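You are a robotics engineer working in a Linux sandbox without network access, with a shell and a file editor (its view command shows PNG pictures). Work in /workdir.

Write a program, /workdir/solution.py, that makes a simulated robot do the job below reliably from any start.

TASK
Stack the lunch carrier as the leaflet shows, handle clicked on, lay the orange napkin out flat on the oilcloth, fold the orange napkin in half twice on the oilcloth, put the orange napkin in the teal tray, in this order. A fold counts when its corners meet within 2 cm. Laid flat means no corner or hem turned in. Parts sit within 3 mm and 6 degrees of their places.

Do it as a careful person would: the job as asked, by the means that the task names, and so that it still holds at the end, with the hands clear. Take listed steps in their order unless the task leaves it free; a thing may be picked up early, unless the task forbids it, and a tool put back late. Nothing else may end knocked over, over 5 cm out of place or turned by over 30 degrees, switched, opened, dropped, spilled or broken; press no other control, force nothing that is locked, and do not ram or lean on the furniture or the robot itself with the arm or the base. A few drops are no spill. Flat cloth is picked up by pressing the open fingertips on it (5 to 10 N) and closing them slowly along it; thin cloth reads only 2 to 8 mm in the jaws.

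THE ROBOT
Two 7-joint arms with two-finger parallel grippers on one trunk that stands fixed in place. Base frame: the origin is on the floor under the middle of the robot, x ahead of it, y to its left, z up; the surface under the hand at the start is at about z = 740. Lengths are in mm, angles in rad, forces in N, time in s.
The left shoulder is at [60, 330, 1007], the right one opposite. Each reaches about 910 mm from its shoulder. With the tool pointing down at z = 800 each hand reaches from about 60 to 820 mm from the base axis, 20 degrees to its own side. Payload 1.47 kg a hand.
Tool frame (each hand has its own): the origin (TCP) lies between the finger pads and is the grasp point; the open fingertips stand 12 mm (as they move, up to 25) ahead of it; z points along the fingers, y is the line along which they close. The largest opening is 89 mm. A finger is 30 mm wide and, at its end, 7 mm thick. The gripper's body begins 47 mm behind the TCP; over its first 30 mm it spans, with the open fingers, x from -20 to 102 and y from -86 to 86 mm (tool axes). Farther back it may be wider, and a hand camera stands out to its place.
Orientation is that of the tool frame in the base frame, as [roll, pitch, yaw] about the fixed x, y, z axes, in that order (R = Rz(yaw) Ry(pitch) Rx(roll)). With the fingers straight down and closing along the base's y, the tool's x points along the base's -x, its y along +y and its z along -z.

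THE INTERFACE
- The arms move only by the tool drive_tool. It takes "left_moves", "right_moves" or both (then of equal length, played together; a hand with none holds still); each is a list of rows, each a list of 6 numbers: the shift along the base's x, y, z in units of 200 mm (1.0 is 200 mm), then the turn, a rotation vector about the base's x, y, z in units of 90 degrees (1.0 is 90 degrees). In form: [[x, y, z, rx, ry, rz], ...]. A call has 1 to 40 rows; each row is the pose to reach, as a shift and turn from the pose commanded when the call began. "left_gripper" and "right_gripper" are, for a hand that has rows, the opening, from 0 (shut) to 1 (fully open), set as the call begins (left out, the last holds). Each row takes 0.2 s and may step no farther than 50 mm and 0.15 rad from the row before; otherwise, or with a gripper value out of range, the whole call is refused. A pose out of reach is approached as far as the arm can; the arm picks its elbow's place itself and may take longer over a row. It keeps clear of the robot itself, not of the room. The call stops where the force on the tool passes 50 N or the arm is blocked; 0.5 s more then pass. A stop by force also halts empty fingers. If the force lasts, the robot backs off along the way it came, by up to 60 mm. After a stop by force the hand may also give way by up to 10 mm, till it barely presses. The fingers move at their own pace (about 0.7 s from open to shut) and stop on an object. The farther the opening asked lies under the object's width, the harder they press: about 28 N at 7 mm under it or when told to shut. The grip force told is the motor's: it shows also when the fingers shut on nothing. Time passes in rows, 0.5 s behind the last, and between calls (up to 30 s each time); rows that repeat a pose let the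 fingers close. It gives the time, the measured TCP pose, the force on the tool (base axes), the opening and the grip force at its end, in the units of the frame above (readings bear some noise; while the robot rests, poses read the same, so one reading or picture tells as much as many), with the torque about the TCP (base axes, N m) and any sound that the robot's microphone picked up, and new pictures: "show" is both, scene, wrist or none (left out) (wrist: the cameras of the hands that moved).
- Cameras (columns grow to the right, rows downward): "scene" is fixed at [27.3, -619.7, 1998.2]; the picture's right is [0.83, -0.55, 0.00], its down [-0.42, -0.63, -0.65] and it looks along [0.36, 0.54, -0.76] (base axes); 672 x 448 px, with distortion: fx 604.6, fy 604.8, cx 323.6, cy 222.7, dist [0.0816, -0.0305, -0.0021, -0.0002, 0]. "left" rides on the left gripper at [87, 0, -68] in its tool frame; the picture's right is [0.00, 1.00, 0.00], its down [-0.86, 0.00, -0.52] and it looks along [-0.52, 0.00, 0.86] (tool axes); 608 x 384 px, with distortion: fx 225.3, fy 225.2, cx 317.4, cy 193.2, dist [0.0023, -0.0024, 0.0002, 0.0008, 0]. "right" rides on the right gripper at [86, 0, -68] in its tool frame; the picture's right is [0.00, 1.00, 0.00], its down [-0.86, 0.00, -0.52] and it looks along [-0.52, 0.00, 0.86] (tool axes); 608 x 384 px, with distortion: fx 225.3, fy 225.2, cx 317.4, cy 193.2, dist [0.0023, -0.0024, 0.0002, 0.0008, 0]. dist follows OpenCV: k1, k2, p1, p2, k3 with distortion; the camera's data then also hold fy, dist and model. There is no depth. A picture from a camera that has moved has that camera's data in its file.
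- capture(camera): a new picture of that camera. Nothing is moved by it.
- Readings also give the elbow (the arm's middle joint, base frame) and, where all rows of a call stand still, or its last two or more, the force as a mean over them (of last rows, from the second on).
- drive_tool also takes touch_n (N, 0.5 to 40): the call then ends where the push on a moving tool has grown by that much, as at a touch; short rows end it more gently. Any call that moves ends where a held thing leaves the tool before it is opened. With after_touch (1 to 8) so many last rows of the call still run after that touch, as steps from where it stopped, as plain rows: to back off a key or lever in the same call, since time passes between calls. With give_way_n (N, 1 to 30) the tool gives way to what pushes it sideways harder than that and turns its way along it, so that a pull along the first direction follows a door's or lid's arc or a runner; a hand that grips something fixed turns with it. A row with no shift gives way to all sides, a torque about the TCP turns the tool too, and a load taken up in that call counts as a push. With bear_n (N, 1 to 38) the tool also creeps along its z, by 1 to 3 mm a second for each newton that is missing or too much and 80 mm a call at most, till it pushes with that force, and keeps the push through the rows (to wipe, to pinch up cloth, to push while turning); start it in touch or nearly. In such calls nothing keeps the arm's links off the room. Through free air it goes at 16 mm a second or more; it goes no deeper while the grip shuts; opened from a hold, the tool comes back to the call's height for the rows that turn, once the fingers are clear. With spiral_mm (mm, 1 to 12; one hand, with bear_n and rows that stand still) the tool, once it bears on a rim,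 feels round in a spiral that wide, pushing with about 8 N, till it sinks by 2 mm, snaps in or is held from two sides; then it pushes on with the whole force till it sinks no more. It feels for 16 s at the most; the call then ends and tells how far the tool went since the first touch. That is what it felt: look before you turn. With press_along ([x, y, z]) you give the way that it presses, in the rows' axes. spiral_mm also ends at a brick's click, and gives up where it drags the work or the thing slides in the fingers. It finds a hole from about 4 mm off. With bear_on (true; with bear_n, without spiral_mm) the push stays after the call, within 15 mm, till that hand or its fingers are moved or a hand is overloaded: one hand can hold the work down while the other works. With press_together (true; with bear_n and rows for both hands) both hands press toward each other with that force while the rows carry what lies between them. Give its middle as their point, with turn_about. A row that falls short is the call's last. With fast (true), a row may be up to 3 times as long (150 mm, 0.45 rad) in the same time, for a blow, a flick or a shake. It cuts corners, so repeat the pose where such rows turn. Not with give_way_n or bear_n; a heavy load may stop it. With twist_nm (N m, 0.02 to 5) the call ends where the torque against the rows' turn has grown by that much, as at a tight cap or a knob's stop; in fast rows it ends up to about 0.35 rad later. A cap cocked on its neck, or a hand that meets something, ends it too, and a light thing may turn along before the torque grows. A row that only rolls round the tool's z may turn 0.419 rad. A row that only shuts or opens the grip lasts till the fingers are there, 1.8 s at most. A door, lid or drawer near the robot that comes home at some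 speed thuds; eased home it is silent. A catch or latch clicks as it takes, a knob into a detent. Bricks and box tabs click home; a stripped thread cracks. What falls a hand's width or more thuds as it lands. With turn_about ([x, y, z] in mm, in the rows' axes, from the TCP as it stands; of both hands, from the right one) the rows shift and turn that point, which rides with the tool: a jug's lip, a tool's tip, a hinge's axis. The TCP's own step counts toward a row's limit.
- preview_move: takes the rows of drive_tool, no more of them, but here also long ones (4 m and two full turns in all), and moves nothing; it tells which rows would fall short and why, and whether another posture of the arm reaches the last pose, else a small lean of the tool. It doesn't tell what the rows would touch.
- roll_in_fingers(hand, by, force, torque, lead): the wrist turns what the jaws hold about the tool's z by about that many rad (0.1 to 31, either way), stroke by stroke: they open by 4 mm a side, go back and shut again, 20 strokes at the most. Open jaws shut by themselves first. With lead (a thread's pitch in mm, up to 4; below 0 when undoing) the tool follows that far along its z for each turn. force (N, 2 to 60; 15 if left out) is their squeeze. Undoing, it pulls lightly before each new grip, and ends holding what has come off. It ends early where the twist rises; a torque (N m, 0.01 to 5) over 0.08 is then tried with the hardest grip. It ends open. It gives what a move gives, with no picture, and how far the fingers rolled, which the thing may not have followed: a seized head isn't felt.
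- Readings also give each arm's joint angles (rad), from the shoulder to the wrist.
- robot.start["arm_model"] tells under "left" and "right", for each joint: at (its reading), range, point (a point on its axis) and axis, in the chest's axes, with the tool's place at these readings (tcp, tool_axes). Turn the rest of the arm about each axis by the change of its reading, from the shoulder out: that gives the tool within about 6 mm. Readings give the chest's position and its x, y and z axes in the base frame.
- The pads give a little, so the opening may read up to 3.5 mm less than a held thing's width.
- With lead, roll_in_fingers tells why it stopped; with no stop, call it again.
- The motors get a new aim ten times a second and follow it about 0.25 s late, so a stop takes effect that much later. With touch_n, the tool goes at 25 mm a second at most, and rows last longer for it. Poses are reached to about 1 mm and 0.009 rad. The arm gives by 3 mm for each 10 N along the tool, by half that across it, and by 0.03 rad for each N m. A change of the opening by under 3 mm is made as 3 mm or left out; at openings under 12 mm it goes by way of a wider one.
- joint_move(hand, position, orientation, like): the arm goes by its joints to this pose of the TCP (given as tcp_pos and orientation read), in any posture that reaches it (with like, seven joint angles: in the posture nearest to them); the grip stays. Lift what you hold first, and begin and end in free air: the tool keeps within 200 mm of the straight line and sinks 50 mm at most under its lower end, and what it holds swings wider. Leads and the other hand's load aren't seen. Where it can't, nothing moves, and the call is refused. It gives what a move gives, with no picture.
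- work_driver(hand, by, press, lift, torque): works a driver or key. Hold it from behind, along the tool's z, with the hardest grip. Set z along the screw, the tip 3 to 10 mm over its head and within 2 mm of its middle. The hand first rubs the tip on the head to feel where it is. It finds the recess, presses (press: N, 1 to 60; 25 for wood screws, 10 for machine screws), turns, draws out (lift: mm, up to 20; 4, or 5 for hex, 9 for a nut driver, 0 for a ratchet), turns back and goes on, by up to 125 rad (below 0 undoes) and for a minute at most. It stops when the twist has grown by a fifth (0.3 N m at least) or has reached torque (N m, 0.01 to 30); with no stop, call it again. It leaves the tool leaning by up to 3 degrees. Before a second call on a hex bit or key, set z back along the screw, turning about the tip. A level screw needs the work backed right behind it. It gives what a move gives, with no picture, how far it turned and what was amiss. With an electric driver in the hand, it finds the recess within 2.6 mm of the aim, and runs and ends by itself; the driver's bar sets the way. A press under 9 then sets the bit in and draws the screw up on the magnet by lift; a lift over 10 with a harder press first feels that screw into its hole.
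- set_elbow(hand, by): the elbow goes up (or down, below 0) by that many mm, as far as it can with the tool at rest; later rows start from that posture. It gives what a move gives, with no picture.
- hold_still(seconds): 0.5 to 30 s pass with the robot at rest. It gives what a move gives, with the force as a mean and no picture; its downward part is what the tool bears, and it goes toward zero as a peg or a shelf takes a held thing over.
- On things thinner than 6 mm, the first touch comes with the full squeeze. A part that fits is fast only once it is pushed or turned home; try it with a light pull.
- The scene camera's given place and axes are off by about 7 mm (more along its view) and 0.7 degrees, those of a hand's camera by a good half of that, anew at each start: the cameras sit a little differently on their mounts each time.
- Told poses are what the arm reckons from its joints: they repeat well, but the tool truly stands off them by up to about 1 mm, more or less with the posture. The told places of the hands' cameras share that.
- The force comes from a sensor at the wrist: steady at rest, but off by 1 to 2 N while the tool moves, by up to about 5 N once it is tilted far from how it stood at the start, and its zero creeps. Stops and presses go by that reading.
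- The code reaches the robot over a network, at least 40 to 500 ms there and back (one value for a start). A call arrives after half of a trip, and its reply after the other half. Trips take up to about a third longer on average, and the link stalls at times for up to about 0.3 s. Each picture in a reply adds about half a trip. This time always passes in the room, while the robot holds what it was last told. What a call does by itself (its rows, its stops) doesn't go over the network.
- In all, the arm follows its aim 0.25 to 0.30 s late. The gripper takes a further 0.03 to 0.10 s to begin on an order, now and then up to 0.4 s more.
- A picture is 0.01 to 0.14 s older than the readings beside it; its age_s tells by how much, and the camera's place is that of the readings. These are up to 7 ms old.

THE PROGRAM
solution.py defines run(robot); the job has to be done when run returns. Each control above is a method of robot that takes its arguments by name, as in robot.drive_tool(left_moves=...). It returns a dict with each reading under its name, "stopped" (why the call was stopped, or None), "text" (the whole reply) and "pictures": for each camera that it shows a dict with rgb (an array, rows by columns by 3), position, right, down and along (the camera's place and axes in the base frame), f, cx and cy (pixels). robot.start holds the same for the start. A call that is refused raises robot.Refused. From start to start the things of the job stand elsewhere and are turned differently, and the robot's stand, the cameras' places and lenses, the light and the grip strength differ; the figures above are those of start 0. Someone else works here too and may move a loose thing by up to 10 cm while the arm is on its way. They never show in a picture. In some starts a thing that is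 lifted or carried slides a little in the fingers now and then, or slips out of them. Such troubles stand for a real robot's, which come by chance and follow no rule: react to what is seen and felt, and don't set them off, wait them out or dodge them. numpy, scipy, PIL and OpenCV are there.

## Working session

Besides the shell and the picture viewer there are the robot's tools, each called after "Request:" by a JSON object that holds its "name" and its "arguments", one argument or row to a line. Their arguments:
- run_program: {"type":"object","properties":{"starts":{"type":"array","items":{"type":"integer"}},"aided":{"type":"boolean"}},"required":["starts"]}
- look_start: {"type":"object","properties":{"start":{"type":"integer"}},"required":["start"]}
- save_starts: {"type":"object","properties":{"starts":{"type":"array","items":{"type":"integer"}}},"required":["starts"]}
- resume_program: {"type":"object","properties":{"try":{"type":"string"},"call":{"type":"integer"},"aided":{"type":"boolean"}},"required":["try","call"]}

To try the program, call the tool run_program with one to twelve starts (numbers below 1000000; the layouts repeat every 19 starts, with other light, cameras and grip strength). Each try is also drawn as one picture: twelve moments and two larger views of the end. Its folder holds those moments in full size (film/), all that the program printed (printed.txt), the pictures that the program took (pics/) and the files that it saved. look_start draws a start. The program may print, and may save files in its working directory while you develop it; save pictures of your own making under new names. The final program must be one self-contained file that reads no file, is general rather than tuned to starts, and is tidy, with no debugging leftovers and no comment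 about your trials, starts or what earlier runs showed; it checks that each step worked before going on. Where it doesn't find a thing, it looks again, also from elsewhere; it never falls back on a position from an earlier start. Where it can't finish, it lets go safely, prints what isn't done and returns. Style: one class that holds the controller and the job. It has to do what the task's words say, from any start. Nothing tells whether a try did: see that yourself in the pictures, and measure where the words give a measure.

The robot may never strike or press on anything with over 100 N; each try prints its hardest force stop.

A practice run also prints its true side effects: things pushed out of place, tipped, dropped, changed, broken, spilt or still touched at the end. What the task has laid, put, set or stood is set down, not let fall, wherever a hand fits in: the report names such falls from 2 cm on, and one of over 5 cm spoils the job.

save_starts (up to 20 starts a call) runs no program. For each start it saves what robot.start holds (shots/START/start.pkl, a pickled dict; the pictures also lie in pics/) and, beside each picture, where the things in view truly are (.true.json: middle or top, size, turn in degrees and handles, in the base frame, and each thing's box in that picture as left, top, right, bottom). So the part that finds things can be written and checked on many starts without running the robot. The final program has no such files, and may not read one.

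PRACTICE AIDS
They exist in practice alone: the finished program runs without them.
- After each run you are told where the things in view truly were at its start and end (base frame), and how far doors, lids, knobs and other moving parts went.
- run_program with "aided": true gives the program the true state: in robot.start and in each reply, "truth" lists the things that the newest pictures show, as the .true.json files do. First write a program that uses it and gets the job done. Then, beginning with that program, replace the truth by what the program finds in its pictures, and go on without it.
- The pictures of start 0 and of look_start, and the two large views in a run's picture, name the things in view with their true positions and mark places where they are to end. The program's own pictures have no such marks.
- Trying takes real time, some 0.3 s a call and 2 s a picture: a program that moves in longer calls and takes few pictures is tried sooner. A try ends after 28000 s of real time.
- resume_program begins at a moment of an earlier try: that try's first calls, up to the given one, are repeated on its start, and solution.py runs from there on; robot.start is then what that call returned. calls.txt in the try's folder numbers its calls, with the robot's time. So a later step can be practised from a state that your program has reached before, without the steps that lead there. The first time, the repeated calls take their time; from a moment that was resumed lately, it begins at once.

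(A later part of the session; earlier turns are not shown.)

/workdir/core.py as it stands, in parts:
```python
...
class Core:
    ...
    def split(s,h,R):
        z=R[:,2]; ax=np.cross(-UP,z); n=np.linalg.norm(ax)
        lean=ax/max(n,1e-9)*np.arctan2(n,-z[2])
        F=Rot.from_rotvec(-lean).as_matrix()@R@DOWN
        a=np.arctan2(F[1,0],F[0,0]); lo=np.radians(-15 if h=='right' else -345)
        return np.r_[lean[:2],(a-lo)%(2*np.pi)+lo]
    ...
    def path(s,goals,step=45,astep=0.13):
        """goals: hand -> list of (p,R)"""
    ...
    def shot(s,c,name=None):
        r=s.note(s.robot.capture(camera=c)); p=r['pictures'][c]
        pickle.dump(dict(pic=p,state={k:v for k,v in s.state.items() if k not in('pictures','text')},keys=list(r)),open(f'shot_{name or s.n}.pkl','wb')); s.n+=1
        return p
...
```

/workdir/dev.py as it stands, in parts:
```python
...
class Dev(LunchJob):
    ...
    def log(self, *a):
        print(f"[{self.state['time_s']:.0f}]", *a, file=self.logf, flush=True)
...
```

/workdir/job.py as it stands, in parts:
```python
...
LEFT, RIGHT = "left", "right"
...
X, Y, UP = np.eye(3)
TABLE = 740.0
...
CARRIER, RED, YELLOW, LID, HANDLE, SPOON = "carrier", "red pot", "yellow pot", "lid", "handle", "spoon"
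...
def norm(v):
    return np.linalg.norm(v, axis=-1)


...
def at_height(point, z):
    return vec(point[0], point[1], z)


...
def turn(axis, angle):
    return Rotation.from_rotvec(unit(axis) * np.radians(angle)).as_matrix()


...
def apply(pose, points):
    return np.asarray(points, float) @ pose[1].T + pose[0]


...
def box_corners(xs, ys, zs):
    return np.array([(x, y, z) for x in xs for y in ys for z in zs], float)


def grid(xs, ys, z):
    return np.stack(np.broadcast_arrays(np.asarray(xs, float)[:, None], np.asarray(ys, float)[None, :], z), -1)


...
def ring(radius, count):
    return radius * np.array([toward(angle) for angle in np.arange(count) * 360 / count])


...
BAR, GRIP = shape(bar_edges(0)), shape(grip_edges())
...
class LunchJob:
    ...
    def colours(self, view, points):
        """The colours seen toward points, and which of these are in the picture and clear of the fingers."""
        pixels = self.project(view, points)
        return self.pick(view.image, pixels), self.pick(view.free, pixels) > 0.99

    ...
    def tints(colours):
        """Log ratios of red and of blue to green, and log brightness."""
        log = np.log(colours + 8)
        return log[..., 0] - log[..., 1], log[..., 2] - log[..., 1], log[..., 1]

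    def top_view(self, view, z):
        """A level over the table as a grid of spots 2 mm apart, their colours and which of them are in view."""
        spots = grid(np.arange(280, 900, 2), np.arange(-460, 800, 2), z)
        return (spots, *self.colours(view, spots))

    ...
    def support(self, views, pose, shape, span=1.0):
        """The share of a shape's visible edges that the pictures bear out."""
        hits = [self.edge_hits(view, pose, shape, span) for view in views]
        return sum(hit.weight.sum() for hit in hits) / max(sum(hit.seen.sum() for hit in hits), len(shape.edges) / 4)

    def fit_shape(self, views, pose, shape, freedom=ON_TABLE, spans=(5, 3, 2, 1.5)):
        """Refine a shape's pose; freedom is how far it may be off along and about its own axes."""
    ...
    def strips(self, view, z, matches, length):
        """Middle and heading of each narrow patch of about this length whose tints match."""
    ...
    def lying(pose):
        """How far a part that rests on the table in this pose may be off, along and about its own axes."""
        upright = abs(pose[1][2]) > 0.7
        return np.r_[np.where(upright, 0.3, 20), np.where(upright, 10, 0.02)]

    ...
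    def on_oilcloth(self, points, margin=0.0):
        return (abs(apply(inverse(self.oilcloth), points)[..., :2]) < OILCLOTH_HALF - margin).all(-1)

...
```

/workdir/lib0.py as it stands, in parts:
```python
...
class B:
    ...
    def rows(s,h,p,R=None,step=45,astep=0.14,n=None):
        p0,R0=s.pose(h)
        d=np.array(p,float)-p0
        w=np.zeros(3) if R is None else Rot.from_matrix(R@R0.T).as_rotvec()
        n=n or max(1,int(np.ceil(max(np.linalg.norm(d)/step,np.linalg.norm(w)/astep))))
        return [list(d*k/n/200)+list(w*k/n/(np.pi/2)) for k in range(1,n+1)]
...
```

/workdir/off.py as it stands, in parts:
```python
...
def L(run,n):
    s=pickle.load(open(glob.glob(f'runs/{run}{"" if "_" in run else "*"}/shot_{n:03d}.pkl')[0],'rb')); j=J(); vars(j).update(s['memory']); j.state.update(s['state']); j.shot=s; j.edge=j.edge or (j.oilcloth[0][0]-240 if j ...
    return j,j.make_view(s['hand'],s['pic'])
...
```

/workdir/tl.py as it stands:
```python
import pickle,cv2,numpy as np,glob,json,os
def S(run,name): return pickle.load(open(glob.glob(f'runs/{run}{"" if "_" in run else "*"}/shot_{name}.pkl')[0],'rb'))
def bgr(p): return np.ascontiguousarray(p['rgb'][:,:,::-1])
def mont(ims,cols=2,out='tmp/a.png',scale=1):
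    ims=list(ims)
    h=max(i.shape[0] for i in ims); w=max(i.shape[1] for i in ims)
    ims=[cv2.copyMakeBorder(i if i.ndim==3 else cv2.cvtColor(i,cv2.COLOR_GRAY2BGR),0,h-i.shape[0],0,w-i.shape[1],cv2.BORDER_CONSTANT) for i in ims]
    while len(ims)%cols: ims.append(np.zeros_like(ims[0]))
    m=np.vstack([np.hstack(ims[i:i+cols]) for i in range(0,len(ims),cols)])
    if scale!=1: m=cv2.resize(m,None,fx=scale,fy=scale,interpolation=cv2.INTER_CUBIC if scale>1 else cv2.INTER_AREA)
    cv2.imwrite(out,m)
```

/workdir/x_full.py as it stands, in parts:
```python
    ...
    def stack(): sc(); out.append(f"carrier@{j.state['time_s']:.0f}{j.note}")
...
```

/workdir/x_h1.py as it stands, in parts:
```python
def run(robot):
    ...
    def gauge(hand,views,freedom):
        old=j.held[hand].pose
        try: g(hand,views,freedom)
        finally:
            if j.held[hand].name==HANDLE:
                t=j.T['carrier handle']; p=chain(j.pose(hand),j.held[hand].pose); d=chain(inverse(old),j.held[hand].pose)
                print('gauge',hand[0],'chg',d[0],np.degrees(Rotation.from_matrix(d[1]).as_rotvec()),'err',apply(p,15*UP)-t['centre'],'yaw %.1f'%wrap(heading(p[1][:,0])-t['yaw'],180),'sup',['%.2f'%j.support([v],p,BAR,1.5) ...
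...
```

```bash
cd /workdir && cat off.py; cat src/30_edges.py
```

```text
from tl import *
import subprocess,types,glob as G
open('job.py','w').write(''.join(open(f).read() for f in sorted(G.glob('src/*.py'))))
from job import *
np.set_printoptions(precision=2,suppress=True,linewidth=170)
def J(): return LunchJob(types.SimpleNamespace(start={}))
def VW(j,s,h):
    j.state.update(s['state']); return j.make_view(h,s['pic'])
def img(v): return np.ascontiguousarray(v.image[:,:,::-1]).clip(0,255).astype(np.uint8)
def calib(run):
    j=J(); si=[]
    for n in 'calL0 calL1 calL2 calR0 calR1 calR2 survey car red yel'.split():
        v=VW(j,S(run,n),LEFT if 'L' in n else RIGHT); r=j.camera_from_dots(v)
        if r: si.append((v,*r))
    j.solve_mounts(si); j.si=si; return j
import os
def cal(run):
    f=f'tmp/cal_{run}.pkl'
    if not os.path.exists(f):
        j=calib(run); pickle.dump((j.mount,j.oilcloth),open(f,'wb'))
    j=J(); j.mount,j.oilcloth=pickle.load(open(f,'rb')); return j
def over(j,v,pose,sh,half=90,k=3,centre=None,span=1.5):
    _,px,n,seen=j.trace(v,pose,sh); h=j.edge_hits(v,pose,sh,span)
    u=j.project(v,apply(pose,sh.edges[:,:3].mean(0)) if centre is None else centre); u=np.clip(u,0,[608,384]); x0,y0=int(u[0])-half,int(u[1])-half
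    im=cv2.copyMakeBorder(img(v),300,300,300,300,0)[y0+300:y0+300+2*half,x0+300:x0+300+2*half]
    im=cv2.resize(im,None,fx=k,fy=k,interpolation=cv2.INTER_CUBIC)
    for p,s,w in zip((px-[x0,y0]+.5)*k-.5,seen,h.weight):
        if s: cv2.circle(im,(int(round(p[0])),int(round(p[1]))),1,(0,255,0) if w>.5 else (255,0,255),-1)
    return im
RUNS=[f'007_start{k}' for k in (4,8,12,13,15,16,25,28)]
def TR(run): return pickle.load(open(f'runs/{run}/truth.pkl','rb'))
def L(run,n):
    s=pickle.load(open(glob.glob(f'runs/{run}{"" if "_" in run else "*"}/shot_{n:03d}.pkl')[0],'rb')); j=J(); vars(j).update(s['memory']); j.state.update(s['state']); j.shot=s; j.edge=j.edge or (j.oilcloth[0][0]-240 if j.oilcloth else 300)
    return j,j.make_view(s['hand'],s['pic'])
def film(run,ns,cols=3,scale=1,**k):
    ims=[]
    for n in ns:
        j,v=L(run,n); im=bgr(j.shot['pic']); cv2.putText(im,f"{n} {v.hand[0]} {j.shot['who'][-40:]}",(5,378),0,0.5,(0,0,255),1); ims.append(im)
    mont(ims,cols,scale=scale,**k)
def top(j,v,x=(280,800),y=(-60,660),outline=True,truth=True,z=TABLE+2):
    spots,col,seen=j.top_view(v,z)
    a=np.ascontiguousarray(col[...,::-1].clip(0,255).astype(np.uint8))
    c=j.cloth_in(v) if outline else None
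    if c:
        for p in c.outline[::2]: a[int((p[0]-280)/2),int((p[1]+460)/2)]=(255,0,0)
    a=np.ascontiguousarray(a[(x[0]-280)//2:(x[1]-280)//2,(y[0]+460)//2:(y[1]+460)//2][::-1,::-1])
    t={t['name']:t for t in j.shot.get('truth') or []}.get('orange napkin')
    if truth and t:
        for k,p in enumerate(t['own_corners']):
            u=(int((y[1]-p[1])/2),int((x[1]-p[0])/2)); cv2.circle(a,u,3,(0,255,0),1); cv2.putText(a,str(k),(u[0]+3,u[1]-3),0,0.4,(0,80,0),1)
    return a
def shots(run,key=''):
    out=[]
    for f in sorted(glob.glob(f'runs/{run}/shot_*.pkl')):
        if key in pickle.load(open(f,'rb'))['who']: out.append(int(f[-7:-4]))
    return out
def tops(runs,key,cols=None,scale=1,skip=0,**k):
    rows=[[top(*L(r,n),**k) for n in shots(r,key)[skip:]] for r in runs]
    w=cols or max(map(len,rows)); ims=[]
    for row in rows: ims+=row+[np.zeros((1,1,3),np.uint8)]*(-len(row)%w)
    mont(ims,w,scale=scale)
def crops(run,ns,cols=4,box=(170,130,440,330),scale=1.6):
    ims=[]
    for n in ns:
        j,v=L(run,n); im=np.ascontiguousarray(bgr(j.shot['pic'])[box[1]:box[3],box[0]:box[2]]); cv2.putText(im,f"{n}{v.hand[0]}",(3,12),0,0.4,(255,0,0),1); ims.append(im)
    mont(ims,cols,scale=scale)
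def scenes(run,ns=None,cols=3,box=(130,60,400,330),scale=2):
    fs=sorted(glob.glob(f'runs/{run}/pics/*scene.png')); fs=fs if ns is None else [fs[n] for n in ns]
    mont([cv2.imread(f)[box[1]:box[3],box[0]:box[2]] for f in fs],cols,scale=scale)
def parse(j,v,x=(280,780),y=(20,560),k=1.5,z=TABLE+2,label=''):
    sp=grid(np.arange(x[1],x[0],-2/k),np.arange(y[1],y[0],-2/k),z); col,_=j.colours(v,sp); a=np.ascontiguousarray(col[...,::-1].clip(0,255).astype(np.uint8))
    P=lambda p:(int(round((y[1]-p[1])*k/2)),int(round((x[1]-p[0])*k/2)))
    c=j.cloth_in(v,z)
    if c:
        for p in c.outline[::2]: cv2.circle(a,P(p),0,(255,0,0))
        for n,f in enumerate(j.facets(c)):
            for (i,m),s in f.items():
                cv2.circle(a,P(s[0]),2,(0,0,0),-1)
                for key in ((i+1,m),(i,m+1)):
                    if key in f: cv2.line(a,P(s[0]),P(f[key][0]),[(0,0,0),(160,0,0),(0,120,0),(160,0,160)][n%4])
        for h in j.hems(c):
            cv2.polylines(a,[np.array([P(p) for p in h.points])],False,(255,0,255) if h.true>0.7 else (0,0,255),2 if h.true>0.4 else 1)
            for e,ok in zip((0,-1),h.corners):
                if ok>0.5: cv2.circle(a,P(h.points[e]),5,(255,0,255),1)
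    t={t['name']:t for t in j.shot.get('truth') or []}.get('orange napkin')
    for n,p in enumerate(t['own_corners'] if t else []): cv2.circle(a,P(p),2,(0,255,0) if p[2]<743 else (255,255,0),-1)
    cv2.putText(a,label+('' if c and c.whole else ' cut'),(3,12),0,0.45,(255,255,255),1)
    return a
def seq(runs,key='see_napkin',cols=9,k=0.8,skip=0,upto=99,x=(280,760),y=(-210,330)):
    ims=[]
    for r in runs:
        ns=shots(r,key); ns=[n for n in ns if n+1 not in ns or L(r,n+1)[0].state['time_s']-L(r,n)[0].state['time_s']>15][skip:upto]; row=[]
        for n in ns:
            j,v=L(r,n); oy=j.oilcloth[0][1]; ox=j.oilcloth[0][0]-540; a=parse(j,v,x=(x[0]+ox,x[1]+ox),y=(oy+y[0],oy+y[1]),k=k,label=f'{r[9:]}:{n} {getattr(j,"kind","")[:5]}'); row.append(a)
        ims+=row+[np.zeros((1,1,3),np.uint8)]*(-len(row)%cols)
    mont(ims,cols)
def zoom(items,cols=4,k=2.6,x=(-215,185),y=(-160,220),over=False):
    ims=[]
    for r,n in items:
        j,v=L(r,n); O=j.oilcloth[0]; xx=(O[0]+x[0],O[0]+x[1]); yy=(O[1]+y[0],O[1]+y[1])
        if over: ims.append(parse(j,v,x=xx,y=yy,k=k,label=f'{r}:{n}')); continue
        v.image=j.shot['pic']['rgb'].astype(np.float32)
        sp=grid(np.arange(xx[1],xx[0],-2/k),np.arange(yy[1],yy[0],-2/k),TABLE+2); col,_=j.colours(v,sp); a=np.ascontiguousarray((1.25*col[...,::-1]).clip(0,255).astype(np.uint8))
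        t={t['name']:t for t in j.shot.get('truth') or []}.get('orange napkin')
        for p in t['own_corners'] if t else []: cv2.circle(a,(int((yy[1]-p[1])*k/2),int((xx[1]-p[0])*k/2)),2,(0,255,0) if p[2]<742 else (255,255,0),-1)
        cv2.putText(a,f'{r}:{n} {getattr(j,"kind","")} {getattr(j,"note","")}',(3,12),0,0.45,(255,255,255),1); ims.append(a)
    mont(ims,cols)
def recs(run):
    out=[]
    for l in open(f'runs/{run}/log.txt'):
        if ' REC ' in l:
            p=[x.strip() for x in l.split(' REC ')[1].split('|')]; out.append(dict(run=run,tag=p[0],kind=p[1],note=p[2],open=float(p[3].split()[1]),shot=int(p[4].split()[1])))
    return out
def after(r):
    """the last picture of the look that follows a record"""
    n=r['shot']; t=L(r['run'],n)[0].state['time_s']
    while os.path.exists(f"runs/{r['run']}/shot_{n+1:03d}.pkl") and L(r['run'],n+1)[0].state['time_s']-t<9: n+=1
    return n
def tiles(rs,cols=6,k=1.6,x=(-235,175),y=(-165,225),name='tmp/a.png'):
    ims=[]
    for r in rs:
        if r is None: ims.append(np.zeros((1,1,3),np.uint8)); continue
        j,v=L(r['run'],after(r)); O=j.oilcloth[0]; xx=(O[0]+x[0],O[0]+x[1]); yy=(O[1]+y[0],O[1]+y[1])
        v.image=j.shot['pic']['rgb'].astype(np.float32)
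        sp=grid(np.arange(xx[1],xx[0],-2/k),np.arange(yy[1],yy[0],-2/k),TABLE+2); col,_=j.colours(v,sp); col*=150/np.percentile(col[...,0],80); a=np.ascontiguousarray((1.15*col[...,::-1]).clip(0,255).astype(np.uint8))
        t={t['name']:t for t in j.shot.get('truth') or []}.get('orange napkin')
        for p in t['own_corners'] if t else []: cv2.circle(a,(int((yy[1]-p[1])*k/2),int((xx[1]-p[0])*k/2)),2,(0,255,0) if p[2]<742 else (255,255,0),-1)
        cv2.putText(a,f"{r['run'][9:]}:{r['tag']} {r['open']} {r['kind'][-12:]} {r['note'][:18]}",(2,11),0,0.38,(255,255,255),1); ims.append(a)
    mont(ims,cols)
def allrecs(n): return [r for d in sorted(glob.glob(f'runs/{n}_*')) for r in recs(d[5:])]
def close(items,k=2.6,half=150,cols=6):
    ims=[]
    for r,n in items:
        j,v=L(r,n); t={t['name']:t for t in j.shot.get('truth') or []}.get('orange napkin'); m=np.array(t['centre']) if t else j.napkin
        v.image=j.shot['pic']['rgb'].astype(np.float32); xx=(m[0]-half,m[0]+half); yy=(m[1]-half,m[1]+half)
        sp=grid(np.arange(xx[1],xx[0],-2/k),np.arange(yy[1],yy[0],-2/k),TABLE+5); col,_=j.colours(v,sp); a=np.ascontiguousarray((1.2*col[...,::-1]).clip(0,255).astype(np.uint8))
        for p in t['own_corners'] if t else []: cv2.circle(a,(int((yy[1]-p[1])*k/2),int((xx[1]-p[0])*k/2)),2,(0,255,0) if p[2]<743 else (255,255,0),-1)
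        cv2.putText(a,f'{r}:{n}',(3,12),0,0.45,(255,255,255),1); ims.append(a)
    mont(ims,min(cols,len(ims)))
def story(r,wrist=(),scene=slice(None),cols=4,box=(150,100,330,235),k=2.4):
    ims=[]
    for f in sorted(glob.glob(f'runs/{r}/pics/*scene.png'))[scene]: ims.append(cv2.resize(cv2.imread(f)[box[1]:box[3],box[0]:box[2]],None,fx=k,fy=k,interpolation=cv2.INTER_CUBIC))
    for n in wrist:
        j,v=L(r,n); ims.append(cv2.resize(bgr(j.shot['pic'])[90:360,130:490],None,fx=1.2,fy=1.2,interpolation=cv2.INTER_CUBIC))
    mont(ims,cols)
    # ---------------------------------------------------------------- fitting shapes to pictures

    def trace(self, view, pose, shape):
        """Where the camera sees a shape's edges: their points in its frame, pixels, outward normals and visibility."""
        points, tangents, width, height, end = shape.edges[:, :15].reshape(-1, 5, 3).transpose(1, 0, 2)
        eye = apply(inverse(pose), view.pose[0])
        across = np.cross(unit(points - eye), tangents)
        outward = unit(across) * np.where((across * end).sum(1) < 0, -1, 1)[:, None]
        points = points + outward * shape.edges[:, 15:16] + sum(
            half * np.sign((half * outward).sum(1))[:, None] for half in (width, height))
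        pixels, ahead, outside = (self.project(view, apply(pose, points + step)) for step in (0, tangents, outward))
        normals = unit(ahead - pixels)[:, ::-1] * [-1, 1]
        normals *= np.sign((normals * (outside - pixels)).sum(1))[:, None]
        sight = points[:, None] + unit(eye - points)[:, None] * np.arange(4, 200, 6)[:, None]
        hidden = ((norm(sight[..., :2]) < POT_RADIUS + 1) & (sight[..., 2] < shape.body_height)).any(1)
        side_on = ~end.any(1) | (abs((across * end).sum(1)) > 0.6)
        return points, pixels, normals, side_on & ~hidden & (self.pick(view.free, pixels) > 0.99)

    def edge_hits(self, view, pose, shape, span):
        """For each edge sample, the best matching pixel within span of it and how well it matches."""
        points, pixels, normals, seen = self.trace(view, pose, shape)
        offsets = np.arange(-span - 1, span + 1.1, 0.5)
        lines = pixels[:, None] + normals[:, None] * offsets[:, None]
        profiles = sum(self.pick(view.image, lines + normals[:, None, ::-1] * [-k, k]) for k in (-1, 0, 1)) / 3
        slopes = (profiles[:, 2:] - profiles[:, :-2]) / (profiles.mean((1, 2)) + 20)[:, None, None]
        red, blue = (tint[:, 2:] - tint[:, :-2] for tint in self.tints(profiles)[:2])
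        strength = np.choose(shape.edges[:, 16:].astype(int),
                             [norm(slopes) / 1.7, slopes[..., 0], -1.5 * red - 0.7 * blue, red])
        before, peak, after = strength[:, :-2], strength[:, 1:-1], strength[:, 2:]
        merit = np.maximum(peak, 0) * (peak >= before) * (peak >= after)
        best = np.arange(len(merit)), np.argmax(merit * np.exp(-0.7 * (offsets[2:-2] / span) ** 2), 1)
        bend = np.minimum(before + after - 2 * peak, -1e-6)[best]
        offset = offsets[2:-2][best[1]] + 0.25 * np.clip((before - after)[best] / bend, -1, 1)
        return SimpleNamespace(points=points, pixels=pixels + normals * offset[:, None], normals=normals, seen=seen,
                               weight=np.clip((merit[best] - 0.02) / 0.05, 0, 1) * seen)

    def support(self, views, pose, shape, span=1.0):
        """The share of a shape's visible edges that the pictures bear out."""
        hits = [self.edge_hits(view, pose, shape, span) for view in views]
        return sum(hit.weight.sum() for hit in hits) / max(sum(hit.seen.sum() for hit in hits), len(shape.edges) / 4)

    def fit_shape(self, views, pose, shape, freedom=ON_TABLE, spans=(5, 3, 2, 1.5)):
        """Refine a shape's pose; freedom is how far it may be off along and about its own axes."""
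        start, x = pose, np.zeros(6)
        scale = np.r_[freedom[:3], np.radians(freedom[3:])]
        for span in spans:
            hits = [self.edge_hits(view, nudged(start, x * scale), shape, span) for view in views]

            def misfit(trial):
                moved = nudged(start, trial * scale)
                return np.concatenate([((self.project(view, apply(moved, hit.points)) - hit.pixels) * hit.normals).sum(1)
                                       for view, hit in zip(views, hits)])

            for tolerance in (span, span / 2, span / 4):
                errors = misfit(x)
                slopes = np.column_stack([misfit(x + step) - errors for step in 1e-3 * np.eye(6)]) / 1e-3
                weights = np.concatenate([hit.weight for hit in hits]) / (1 + (errors / tolerance) ** 2)
                x = x - np.linalg.solve(slopes.T * weights @ slopes + 2 * np.eye(6), slopes.T * weights @ errors + 2 * x)
        return nudged(start, x * scale)

    def best_turn(self, views, pose, shape, angles):
        """The turn of a shape about its own z axis that the pictures bear out best."""
        poses = [(pose[0], pose[1] @ turn(UP, angle)) for angle in angles]
        scores = [self.support(views, candidate, shape, 1.5) for candidate in poses]
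        return poses[np.argmax(ndimage.uniform_filter1d(scores, 3, mode="nearest"))]
```

```bash
cd /workdir && cat > t29.py <<'E'
from off import *
items=[('080_start72',23),('080_start72',24)]
for r in ('080_start71','080_start74','080_start73','080_start75'):
    ls=open(f'runs/{r}/log.txt').read().splitlines()
    ns=[int(ls[i-1].split('LOOK')[1].split()[0]) for i,l in enumerate(ls) if 'spot handle True' in l and 'LOOK' in ls[i-1]]
    items+=[(r,ns[0]),(r,ns[0]+1)]
ims=[]
for r,n in items:
    j,v=L(r,n); t={t['name']:t for t in j.shot['truth']}['carrier handle']; m=np.array(t['centre']); k=3
    v.image=j.shot['pic']['rgb'].astype(np.float32)
    sp=grid(np.arange(m[0]+110,m[0]-110,-1/k*1.5),np.arange(m[1]+55,m[1]-55,-1/k*1.5),TABLE+10); col,_=j.colours(v,sp); a=np.ascontiguousarray((1.2*col[...,::-1]).clip(0,255).astype(np.uint8))
    cv2.putText(a,f'{r[9:]}:{n} z{m[2]:.0f}',(3,12),0,0.45,(255,255,255),1); ims.append(a)
mont(ims,5)
E
python t29.py
```

```text
(no output)
```

View /workdir/tmp/a.png

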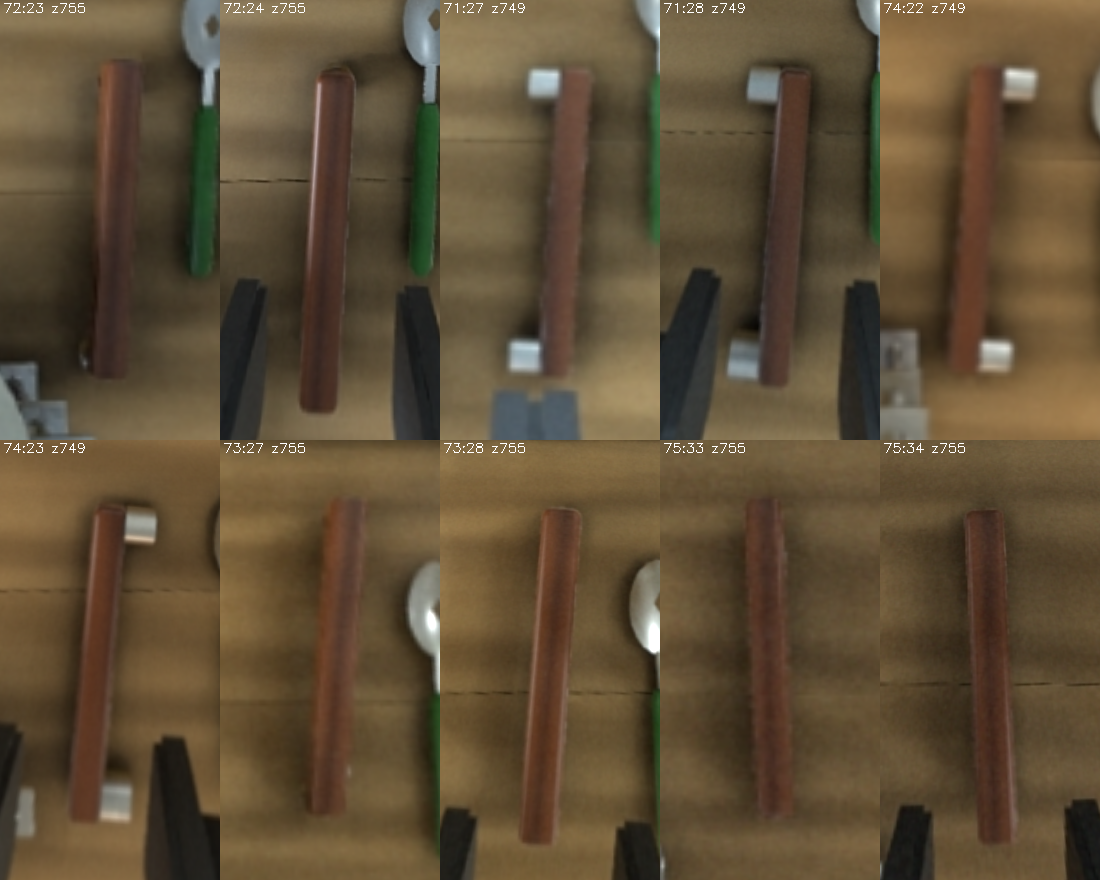

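```bash
cd /workdir && cat > t30.py <<'E'
from off import *
import re
def opts(j,view):
    def reddish(red, blue): return (red > 0.06) & (red < 0.42) & (red + blue > 0.12)
    out=[]
    for middle, yaw in j.strips(view, TABLE + 18, reddish, 154):
        for roll, height in ((0, 22), (90, 9), (-90, 9)):
            rotation = turn(UP, yaw) @ turn(X, roll)
            pose = at_height(middle, TABLE + height) - 22 * rotation[:, 2], rotation
            pose = j.fit_shape([view], pose, BAR, j.lying(pose), (8, 5, 3, 2))
            caps = j.colours(view, apply(pose, box_corners((-71, -65, 65, 71), [0], (4, 7, 10))) + 5 * UP)
            red, blue, light = j.tints(caps[0])
            shine = np.mean((red < 0.15) & (blue > -0.3) & caps[1])
            out.append(f"{roll:3d} s{j.support([view], pose, BAR, 1.5):.2f} c{shine:.2f} v{caps[1].mean():.1f}")
    return out
for d in sorted(glob.glob('runs/080_*')+glob.glob('runs/077_*')):
    r=d[5:]; ls=open(f'runs/{r}/log.txt').read().splitlines(); n=None; ns=[]
    for l in ls:
        if 'LOOK' in l: n=int(l.split('LOOK')[1].split()[0])
        if ('spot handle' in l or 'track handle' in l) and n not in ns: ns.append(n)
    for n in ns[:3]:
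        j,v=L(r,n); t={t['name']:t for t in j.shot['truth'] or []}.get('carrier handle')
        print(r[4:],n,t and t['centre'][2],opts(j,v))
E
python t30.py
```

```text
start50 22 749.0 ['  0 s0.83 c0.00 v1.0', ' 90 s0.95 c1.00 v1.0', '-90 s0.95 c0.00 v1.0']
start50 23 749.0 ['  0 s0.72 c0.00 v1.0', ' 90 s0.84 c1.00 v1.0', '-90 s0.84 c0.00 v1.0']
start51 22 749.0 ['  0 s0.87 c0.00 v1.0', ' 90 s1.00 c0.00 v1.0', '-90 s0.99 c1.00 v1.0']
start51 23 749.0 ['  0 s0.71 c0.00 v1.0', ' 90 s0.98 c0.00 v1.0', '-90 s0.98 c1.00 v1.0']
start52 23 749.0 ['  0 s0.93 c0.00 v1.0', ' 90 s1.00 c1.00 v1.0', '-90 s1.00 c0.00 v1.0']
start52 24 749.0 ['  0 s0.70 c0.00 v1.0', ' 90 s0.97 c1.00 v1.0', '-90 s0.97 c0.00 v1.0']
start55 22 749.0 ['  0 s0.83 c0.00 v1.0', ' 90 s0.97 c0.00 v1.0', '-90 s0.97 c1.00 v1.0']
start55 23 749.0 ['  0 s0.64 c0.00 v1.0', ' 90 s0.90 c0.00 v1.0', '-90 s0.90 c1.00 v1.0']
start59 22 755.0 ['  0 s1.00 c0.00 v1.0', ' 90 s0.94 c0.00 v1.0', '-90 s0.95 c0.00 v1.0']
start59 23 755.0 ['  0 s0.77 c0.00 v1.0', ' 90 s0.62 c0.00 v1.0', '-90 s0.64 c0.75 v1.0']
start59 24 749.0 ['  0 s0.79 c0.00 v1.0', ' 90 s0.98 c0.00 v1.0', '-90 s0.97 c1.00 v1.0']
start63 23 755.0 ['  0 s0.99 c0.00 v1.0', ' 90 s0.89 c0.00 v1.0', '-90 s0.84 c0.00 v1.0']
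start63 24 755.0 ['  0 s0.42 c0.50 v1.0', ' 90 s0.41 c0.42 v1.0', '-90 s0.44 c0.42 v1.0']
start63 25 755.0 ['  0 s1.00 c0.00 v1.0', ' 90 s0.80 c0.00 v1.0', '-90 s0.80 c0.08 v1.0']
start66 22 749.0 ['  0 s0.87 c0.00 v1.0', ' 90 s1.00 c1.00 v1.0', '-90 s1.00 c0.00 v1.0']
start66 23 749.0 ['  0 s0.71 c0.00 v1.0', ' 90 s0.99 c1.00 v1.0', '-90 s0.99 c0.00 v1.0']
start70 23 749.0 ['  0 s0.84 c0.00 v1.0', ' 90 s1.00 c0.00 v1.0', '-90 s1.00 c1.00 v1.0']
start70 24 749.0 ['  0 s0.72 c0.00 v1.0', ' 90 s0.93 c0.00 v1.0', '-90 s0.93 c1.00 v1.0']
start71 27 749.0 ['  0 s0.96 c0.00 v0.8', ' 90 s0.98 c0.75 v0.8', '-90 s0.96 c0.17 v0.8']
start71 28 749.0 ['  0 s0.65 c0.00 v1.0', ' 90 s0.96 c1.00 v1.0', '-90 s0.96 c0.17 v1.0']
start72 23 755.0 ['  0 s1.00 c0.00 v1.0', ' 90 s1.00 c0.58 v1.0', '-90 s1.00 c0.75 v1.0']
start72 24 755.0 ['  0 s0.86 c0.00 v1.0', ' 90 s0.70 c0.58 v1.0', '-90 s0.70 c0.67 v1.0']
start72 30 755.0 ['  0 s1.00 c0.00 v1.0', ' 90 s0.88 c0.92 v1.0', '-90 s0.88 c0.75 v1.0']
start73 27 755.0 ['  0 s1.00 c0.00 v1.0', ' 90 s0.95 c0.00 v1.0', '-90 s0.95 c0.00 v1.0']
start73 28 755.0 ['  0 s0.98 c0.00 v1.0', ' 90 s0.65 c0.00 v1.0', '-90 s0.65 c0.00 v1.0']
start74 22 749.0 ['  0 s0.87 c0.00 v1.0', ' 90 s0.99 c0.00 v1.0', '-90 s0.99 c1.00 v1.0']
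start74 23 749.0 ['  0 s0.68 c0.00 v1.0', ' 90 s0.87 c0.00 v1.0', '-90 s0.87 c1.00 v1.0']
start75 33 755.0 ['  0 s1.00 c0.00 v1.0', ' 90 s0.80 c0.00 v1.0', '-90 s0.79 c0.00 v1.0']
start75 34 755.0 ['  0 s0.99 c0.00 v1.0', ' 90 s0.67 c0.00 v1.0', '-90 s0.69 c0.00 v1.0']
start76 24 755.0 ['  0 s1.00 c0.00 v1.0', ' 90 s0.95 c0.00 v1.0', '-90 s0.97 c0.00 v1.0']
start76 25 755.0 ['  0 s0.94 c0.00 v1.0', ' 90 s0.68 c0.00 v1.0', '-90 s0.68 c0.00 v1.0']
start77 27 755.0 ['  0 s0.98 c0.00 v1.0', ' 90 s0.86 c0.00 v1.0', '-90 s0.88 c0.00 v1.0']
start77 28 755.0 ['  0 s0.99 c0.00 v1.0', ' 90 s0.53 c0.00 v1.0', '-90 s0.53 c0.00 v1.0']
start78 22 755.0 ['  0 s1.00 c0.00 v1.0', ' 90 s0.97 c0.00 v1.0', '-90 s0.97 c0.00 v1.0']
start78 23 755.0 ['  0 s0.96 c0.00 v1.0', ' 90 s0.64 c0.00 v1.0', '-90 s0.63 c0.00 v1.0']
start79 22 755.0 ['  0 s0.99 c0.00 v1.0', ' 90 s0.62 c0.00 v1.0', '-90 s0.64 c0.00 v1.0']
start79 23 755.0 ['  0 s0.92 c0.00 v1.0', ' 90 s0.68 c0.00 v1.0', '-90 s0.70 c0.00 v1.0']
start80 28 755.0 ['  0 s0.97 c0.00 v1.0', ' 90 s0.84 c0.00 v1.0', '-90 s0.77 c0.00 v1.0']
start80 29 755.0 ['  0 s0.93 c0.00 v1.0', ' 90 s0.71 c0.00 v1.0', '-90 s0.71 c0.00 v1.0']
start80 33 755.0 []
start81 27 755.0 ['  0 s1.00 c0.00 v1.0', ' 90 s0.87 c0.00 v1.0', '-90 s0.87 c0.00 v1.0']
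start81 28 755.0 ['  0 s0.97 c0.00 v1.0', ' 90 s0.71 c0.00 v1.0', '-90 s0.71 c0.00 v1.0']
start81 34 755.0 ['  0 s1.00 c0.00 v1.0', ' 90 s0.88 c0.00 v1.0', '-90 s0.88 c0.00 v1.0']
start82 23 755.0 ['  0 s1.00 c0.00 v1.0', ' 90 s0.92 c0.00 v1.0', '-90 s0.92 c0.00 v1.0']
start82 24 755.0 ['  0 s0.95 c0.00 v1.0', ' 90 s0.66 c0.00 v1.0', '-90 s0.66 c0.00 v1.0']
```

```bash
cd /workdir && cat > t31.py <<'E'
from off import *
def caps(j,view):
    def reddish(red, blue): return (red > 0.06) & (red < 0.42) & (red + blue > 0.12)
    spots, colours, seen = j.top_view(view, TABLE); red, blue, light = j.tints(colours)
    wood = seen & (red > 0.08) & (red < 0.36) & (blue > -0.62) & (blue < -0.28)
    print('  wood',np.array([np.median(a[wood]) for a in (red,blue,light)]), wood.mean()/seen.mean())
    for middle, yaw in j.strips(view, TABLE + 18, reddish, 154):
        for roll, height in ((90, 9), (-90, 9)):
            rotation = turn(UP, yaw) @ turn(X, roll)
            pose = at_height(middle, TABLE + height) - 22 * rotation[:, 2], rotation
            pose = j.fit_shape([view], pose, BAR, j.lying(pose), (8, 5, 3, 2))
            c = j.colours(view, apply(pose, box_corners((-71, -65, 65, 71), [0], (4, 7, 10))) + 5 * UP)
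            t=np.array(j.tints(c[0])); print('   ',roll,t[:,:6].mean(1),t[:,6:].mean(1))
for r,n in (('080_start72',23),('080_start72',24),('080_start71',28),('080_start74',23),('080_start73',28),('077_start59',23),('077_start50',23)):
    j,v=L(r,n); print(r,n); caps(j,v)
print()
for d in sorted(glob.glob('runs/080_*')+glob.glob('runs/067_*')+glob.glob('runs/063_*')):
    r=d[5:]; out=[]
    for h in (LEFT,RIGHT):
        for n in range(1,12):
            j,v=L(r,n)
            if v.hand==h:
                j2,_=L(r,14); spots, colours, seen = j.top_view(v, TABLE); t=np.stack(j.tints(colours),-1); O=j2.oilcloth[0]
                oil=seen&j2.on_oilcloth(spots,10); wood=seen&~j2.on_oilcloth(spots,-10)&(spots[...,0]>O[0]-230)&(abs(spots[...,1]-O[1])<300)
                out+=[np.median(t[oil],0),np.median(t[wood],0)]; break
    print(r,*out)
E
python t31.py
```

```text
080_start72 23
  wood [ 0.14 -0.31  4.54] 0.3459002075337142
    90 [ 0.13 -0.23  3.63] [ 0.18 -0.28  4.29]
    -90 [ 0.14 -0.28  4.09] [ 0.15 -0.28  4.  ]
080_start72 24
  wood [ 0.14 -0.31  4.47] 0.32132569724490834
    90 [ 0.15 -0.3   4.09] [ 0.13 -0.22  4.43]
    -90 [ 0.14 -0.3   4.35] [ 0.12 -0.26  4.39]
080_start71 28
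  wood [ 0.13 -0.32  4.45] 0.39070808373157434
    90 [-0.08  0.02  4.81] [-0.08  0.02  4.83]
    -90 [ 0.13 -0.31  4.52] [ 0.12 -0.31  4.  ]
080_start74 23
  wood [ 0.22 -0.41  4.52] 0.6035076409136862
    90 [ 0.22 -0.4   4.25] [ 0.22 -0.4   4.34]
    -90 [ 0.02 -0.09  4.86] [ 0.03 -0.09  4.97]
080_start73 28
  wood [ 0.19 -0.42  4.54] 0.5843562085425578
    90 [ 0.2  -0.43  4.23] [ 0.25 -0.42  4.25]
    -90 [ 0.21 -0.38  4.35] [ 0.19 -0.41  4.42]
077_start59 23
  wood [ 0.22 -0.41  4.48] 0.2496886884528657
    90 [ 0.24 -0.26  4.51] [ 0.2  -0.28  3.9 ]
    -90 [ 0.12 -0.13  5.  ] [ 0.13 -0.19  4.91]
077_start50 23
  wood [ 0.23 -0.4   4.41] 0.547948018422365
    90 [ 0.02 -0.06  4.42] [ 0.04 -0.08  4.36]
    -90 [ 0.22 -0.36  4.24] [ 0.24 -0.43  3.78]
Traceback (most recent call last):
  File "/workdir/t31.py", line 21, in <module>
    j,v=L(r,n)
        ~^^^^^
  File "/workdir/off.py", line 33, in L
    s=pickle.load(open(glob.glob(f'runs/{run}{"" if "_" in run else "*"}/shot_{n:03d}.pkl')[0],'rb')); j=J(); vars(j).update(s['memory']); j.state.update(s['state']); j.shot=s; j.edge=j.edge or (j.oilcloth[0][0]-240 if j.oilcloth else 300)
                       ~~~~~~~~~~~~~~~~~~~~~~~~~~~~~~~~~~~~~~~~~~~~~~~~~~~~~~~~~~~~~~~~~~~~^^^
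IndexError: list index out of range
```

```bash
cd /workdir && cat > t32.py <<'E'
from off import *
done=set(); rows=[]
for d in sorted(glob.glob('runs/0[4-8]*_*'))[::-1]:
    r=d[5:]; k=r.split('_')[1]
    if k in done or not os.path.exists(f'{d}/shot_014.pkl') or 'calibrate' not in open(f'{d}/log.txt').read(3000): continue
    done.add(k); out=[]; j2,_=L(r,14); O=j2.oilcloth[0]
    for h in (LEFT,RIGHT):
        for n in range(1,12):
            j,v=L(r,n)
            if v.hand==h:
                spots, colours, seen = j.top_view(v, TABLE); t=np.stack(j.tints(colours),-1)
                oil=seen&j2.on_oilcloth(spots,10); wood=seen&~j2.on_oilcloth(spots,-10)&(spots[...,0]>O[0]-230)&(abs(spots[...,1]-O[1])<400)&(t[...,0]>0.03)&(t[...,0]<0.4)&(t[...,1]<-0.2)
                out+=[np.median(t[oil],0),np.median(t[wood],0)]; break
    rows.append(np.concatenate(out)); print(r,*out)
a=np.array(rows).reshape(-1,6); print('mean',a.mean(0),'\nsd',a.std(0),'\nmin',a.min(0),'\nmax',a.max(0)); d=a[:,3:]-a[:,:3]; print('wood-oil',d.mean(0),d.std(0),d.min(0),d.max(0))
E
python t32.py | tail -22
```

```text
048_start42 [ 0.1  -0.95  5.17] [ 0.2  -0.44  4.59] [ 0.12 -0.97  4.97] [ 0.23 -0.46  4.36]
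048_start41 [ 0.09 -0.91  5.03] [ 0.19 -0.39  4.45] [ 0.14 -0.98  5.03] [ 0.25 -0.44  4.39]
048_start40 [ 0.09 -0.86  5.14] [ 0.19 -0.4   4.57] [ 0.1  -0.86  4.92] [ 0.21 -0.41  4.27]
048_start39 [ 0.07 -0.85  4.98] [ 0.17 -0.38  4.43] [ 0.1  -0.87  5.01] [ 0.21 -0.4   4.4 ]
048_start38 [ 0.11 -0.86  5.23] [ 0.22 -0.39  4.65] [ 0.13 -0.89  5.31] [ 0.24 -0.42  4.6 ]
041_start37 [ 0.11 -0.94  5.21] [ 0.21 -0.41  4.62] [ 0.11 -0.95  5.2 ] [ 0.22 -0.42  4.55]
041_start35 [ 0.09 -0.84  5.  ] [ 0.19 -0.35  4.47] [ 0.13 -0.9   4.8 ] [ 0.23 -0.39  4.22]
041_start32 [ 0.13 -0.94  5.04] [ 0.24 -0.47  4.47] [ 0.1  -0.92  5.03] [ 0.2  -0.45  4.39]
041_start30 [ 0.13 -0.88  5.16] [ 0.24 -0.42  4.56] [ 0.1  -0.87  5.03] [ 0.21 -0.41  4.38]
041_start28 [ 0.13 -0.87  5.3 ] [ 0.23 -0.44  4.79] [ 0.14 -0.89  5.19] [ 0.25 -0.47  4.6 ]
041_start27 [ 0.08 -0.93  4.93] [ 0.18 -0.39  4.36] [ 0.05 -0.87  4.99] [ 0.15 -0.34  4.36]
041_start26 [ 0.14 -0.97  4.97] [ 0.25 -0.44  4.37] [ 0.08 -0.92  5.01] [ 0.19 -0.41  4.36]
041_start25 [ 0.13 -0.89  5.02] [ 0.23 -0.4   4.44] [ 0.09 -0.84  5.12] [ 0.2  -0.36  4.46]
041_start23 [ 0.1  -0.88  5.06] [ 0.2  -0.4   4.53] [ 0.06 -0.88  5.1 ] [ 0.17 -0.41  4.5 ]
041_start21 [ 0.07 -0.8   5.09] [ 0.17 -0.35  4.51] [ 0.07 -0.86  5.01] [ 0.16 -0.37  4.42]
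041_start20 [ 0.1  -0.94  5.06] [ 0.2  -0.44  4.56] [ 0.12 -0.95  5.06] [ 0.22 -0.45  4.5 ]
041_start19 [ 0.05 -0.86  5.14] [ 0.15 -0.35  4.55] [ 0.11 -0.88  5.1 ] [ 0.22 -0.38  4.45]
mean [ 0.1  -0.89  5.08  0.2  -0.4   4.49] 
sd [0.03 0.06 0.11 0.03 0.04 0.11] 
min [-0.03 -1.04  4.77  0.08 -0.5   4.18] 
max [ 0.22 -0.76  5.38  0.32 -0.31  4.82]
wood-oil [ 0.11  0.49 -0.59] [0.01 0.04 0.05] [ 0.09  0.42 -0.79] [ 0.12  0.56 -0.49]
```

```bash
cd /workdir && cat > t33.py <<'E'
from off import *
done=set(); rows=[]
for d in sorted(glob.glob('runs/0[4-8]*_*'))[::-1]:
    r=d[5:]; k=r.split('_')[1]
    if k in done or not os.path.exists(f'{d}/shot_022.pkl') or 'calibrate' not in open(f'{d}/log.txt').read(3000): continue
    m=[l for l in open(f'{d}/log.txt') if 'LOOK' in l and 'put_lid/take' in l and 'right' in l]
    if not m: continue
    done.add(k); out=[]; j2,v2=L(r,int(m[0].split('LOOK')[1].split()[0])); O=j2.oilcloth[0]
    for n in range(1,12):
        j,v=L(r,n)
        if v.hand==RIGHT:
            spots, colours, seen = j.top_view(v, TABLE); t=np.stack(j.tints(colours),-1)
            oil=seen&j2.on_oilcloth(spots,10); wood=seen&~j2.on_oilcloth(spots,-10)&(spots[...,0]>O[0]-230)&(abs(spots[...,1]-O[1])<400)&(t[...,0]>0.03)&(t[...,0]<0.4)&(t[...,1]<-0.2)
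            out+=[np.median(t[oil],0),np.median(t[wood],0)]; break
    c,s=j2.colours(v2,j2.parts[LID][0]+ring(42,24)+8*UP); out.append(np.median(np.stack(j.tints(c),-1),0))
    spots, colours, seen = j.top_view(v2, TABLE); t=np.stack(j.tints(colours),-1); wood=seen&(norm(spots-j2.parts[LID][0])<200)&(t[...,0]>0.03)&(t[...,0]<0.4)&(t[...,1]<-0.2); out.append(np.median(t[wood],0))
    rows.append(np.concatenate(out))
a=np.array(rows); print(len(a)); print('mean',a.mean(0),'\nsd',a.std(0))
for ch in (0,1,2):
    b=a[:,ch::3]; print(ch,'oil wood lid wood2'); print(np.corrcoef(b.T))
    for y in (2,3):
      for cols in ([0],[1],[0,1]):
        A=np.c_[b[:,cols],np.ones(len(b))]; w=np.linalg.lstsq(A,b[:,y],rcond=None)[0]; print('  ',y,cols,w,'res %.3f'%(b[:,y]-A@w).std())
E
python t33.py | tail -42
```

```text
41
mean [ 0.1  -0.89  5.07  0.21 -0.41  4.44  0.   -0.13  5.12  0.2  -0.41  4.54] 
sd [0.04 0.07 0.13 0.04 0.04 0.11 0.04 0.04 0.11 0.04 0.04 0.12]
0 oil wood lid wood2
[[1.   0.99 0.99 0.99]
 [0.99 1.   0.99 0.99]
 [0.99 0.99 1.   1.  ]
 [0.99 0.99 1.   1.  ]]
   2 [0] [ 0.95 -0.09] res 0.007
   2 [1] [ 1.  -0.2] res 0.006
   2 [0, 1] [ 0.38  0.6  -0.16] res 0.006
   3 [0] [0.98 0.11] res 0.007
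   3 [1] [ 1.03 -0.01] res 0.006
   3 [0, 1] [0.32 0.7  0.03] res 0.005
1 oil wood lid wood2
[[1.   0.85 0.83 0.86]
 [0.85 1.   0.98 0.98]
 [0.83 0.98 1.   0.98]
 [0.86 0.98 0.98 1.  ]]
   2 [0] [0.54 0.35] res 0.025
   2 [1] [1.04 0.29] res 0.009
   2 [0, 1] [-0.01  1.06  0.29] res 0.009
   3 [0] [0.58 0.1 ] res 0.023
   3 [1] [1.07 0.02] res 0.008
   3 [0, 1] [0.06 0.99 0.04] res 0.008
2 oil wood lid wood2
[[1.   0.92 0.62 0.56]
 [0.92 1.   0.68 0.64]
 [0.62 0.68 1.   0.97]
 [0.56 0.64 0.97 1.  ]]
   2 [0] [0.54 2.39] res 0.087
   2 [1] [0.68 2.1 ] res 0.082
   2 [0, 1] [-0.02  0.7   2.11] res 0.082
   3 [0] [0.5  2.01] res 0.096
   3 [1] [0.66 1.6 ] res 0.089
   3 [0, 1] [-0.18  0.85  1.66] res 0.089
```

```bash
cd /workdir && J=1 W=230 ./lg 080_start76 236 282 | grep -v "LOOK\|preview"; ls -d runs/*_start{0,19,38,57}
```

```text
[236] put_spoon/take r 5 [648.6 -220.2 798. ] F [0.1 0.1 0.2] gap 20.0 j [0.251 0.635 -0.042 1.655 -0.103 0.862 0.099] q [3.024, 0.284, 0.007]
[238] put_spoon/take r 2 [648.9 -223.3 768. ] F [0.2 0.2 0.3] gap 20.0 {'touch_n': 6} j [0.246 0.688 -0.044 1.663 -0.106 0.803 0.099] q [3.024, 0.284, 0.007]
[240] take/set_gap r 2 [649. -223.3 768.2] F [0.1 0.2 0.5] gap 12.0 j [0.246 0.686 -0.044 1.665 -0.106 0.803 0.099] q [3.024, 0.284, 0.007]
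[241] put_spoon/take r 2 [648.5 -222.7 783.6] F [0.6 -0.1 0. ] gap 12.0 j [0.248 0.658 -0.042 1.663 -0.105 0.833 0.098] q [3.026, 0.284, 0.007]
[243] travel/rise r 6 [647.9 -222.3 1004.6] F [0. 0. -0.3] gap 12.0 j [0.243 0.449 -0.031 1.333 -0.087 1.377 0.045] q [3.028, 0.285, -0.01]
[250] hand_over_spoon/travel r 26 [449.8 79.8 1040.5] F [0. 0.1 -0.3] gap 12.0 j [0.112 0.117 0.347 2.265 1.885 1.230 -2.442] q [-1.21, -1.213, -1.209]
[250] gauge spoon [-1.5 -0.5 0.3] [1. 1.1 0. ] support 0.90
[252] travel/rise l 4 [420.1 480.4 1196.4] F [-0.1 0. 0.2] gap 0.0 j [-0.468 -0.208 0.059 1.595 0.012 1.752 -0.412] q [-3.141, 0.008, -0.003]
[256] hand_over_spoon/travel l 11 [448.9 104.6 1196.5] F [0. 0.4 -0.2] gap 40.0 j [-0.124 -0.028 0.630 1.405 0.021 1.737 0.508] q [3.128, -0.003, 0.03]
[259] put_spoon/hand_over_spoon l 3 [448.3 105.7 1146.7] F [0.1 -0.2 -0.1] gap 40.0 {'touch_n': 4} j [-0.131 -0.106 0.602 1.627 0.065 1.581 0.469] q [3.128, -0.003, 0.03]
[260] hand_over_spoon/set_gap l 2 [448.5 105.7 1146.6] F [1. -0.1 0.1] gap 6.0 j [-0.129 -0.106 0.604 1.625 0.061 1.580 0.473] q [3.13, -0.0, 0.03]
[262] hand_over_spoon/set_gap r 2 [449.6 80.1 1040.5] F [-0.1 0.1 0.1] gap 49.6 j [0.112 0.115 0.347 2.265 1.885 1.227 -2.442] q [-1.212, -1.216, -1.211]
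[264] put_spoon/hand_over_spoon r 5 [449.3 -9.6 1010.6] F [0.1 0.4 0. ] gap 49.6 j [-0.014 0.093 0.230 2.386 1.728 1.415 -2.496] q [-1.212, -1.216, -1.211]
[266] gauge_spoon/travel l 3 [449.9 102.7 1145.3] F [0.1 0.1 0. ] gap 6.0 j [-0.124 -0.077 0.613 1.599 0.049 1.599 0.487] q [3.135, -0.003, 0.006]
[266] gauge spoon [-0.8 -3.7 0.4] [-1.2 0.3 -0. ] support 0.96
[273] gauge_spoon/park r 27 [419.6 -479.1 1025.3] F [0.2 0.2 0.3] gap 49.6 j [-0.515 -0.295 0.108 2.171 0.030 1.272 -0.422] q [-3.141, -0.006, 0.014]
[277] travel/park l 11 [419.9 480.4 1109. ] F [0.2 0. -0.1] gap 6.0 j [-0.431 -0.286 0.030 1.929 0.007 1.503 -0.405] q [-3.14, 0.006, 0.005]
[277] TROUBLE the left arm can't get where it should
runs/008_start0
runs/010_start0
runs/011_start0
runs/012_start0
runs/015_start0
runs/016_start0
runs/025_start0
runs/028_start0
runs/037_start0
runs/041_start19
runs/048_start38
runs/067_start57
```

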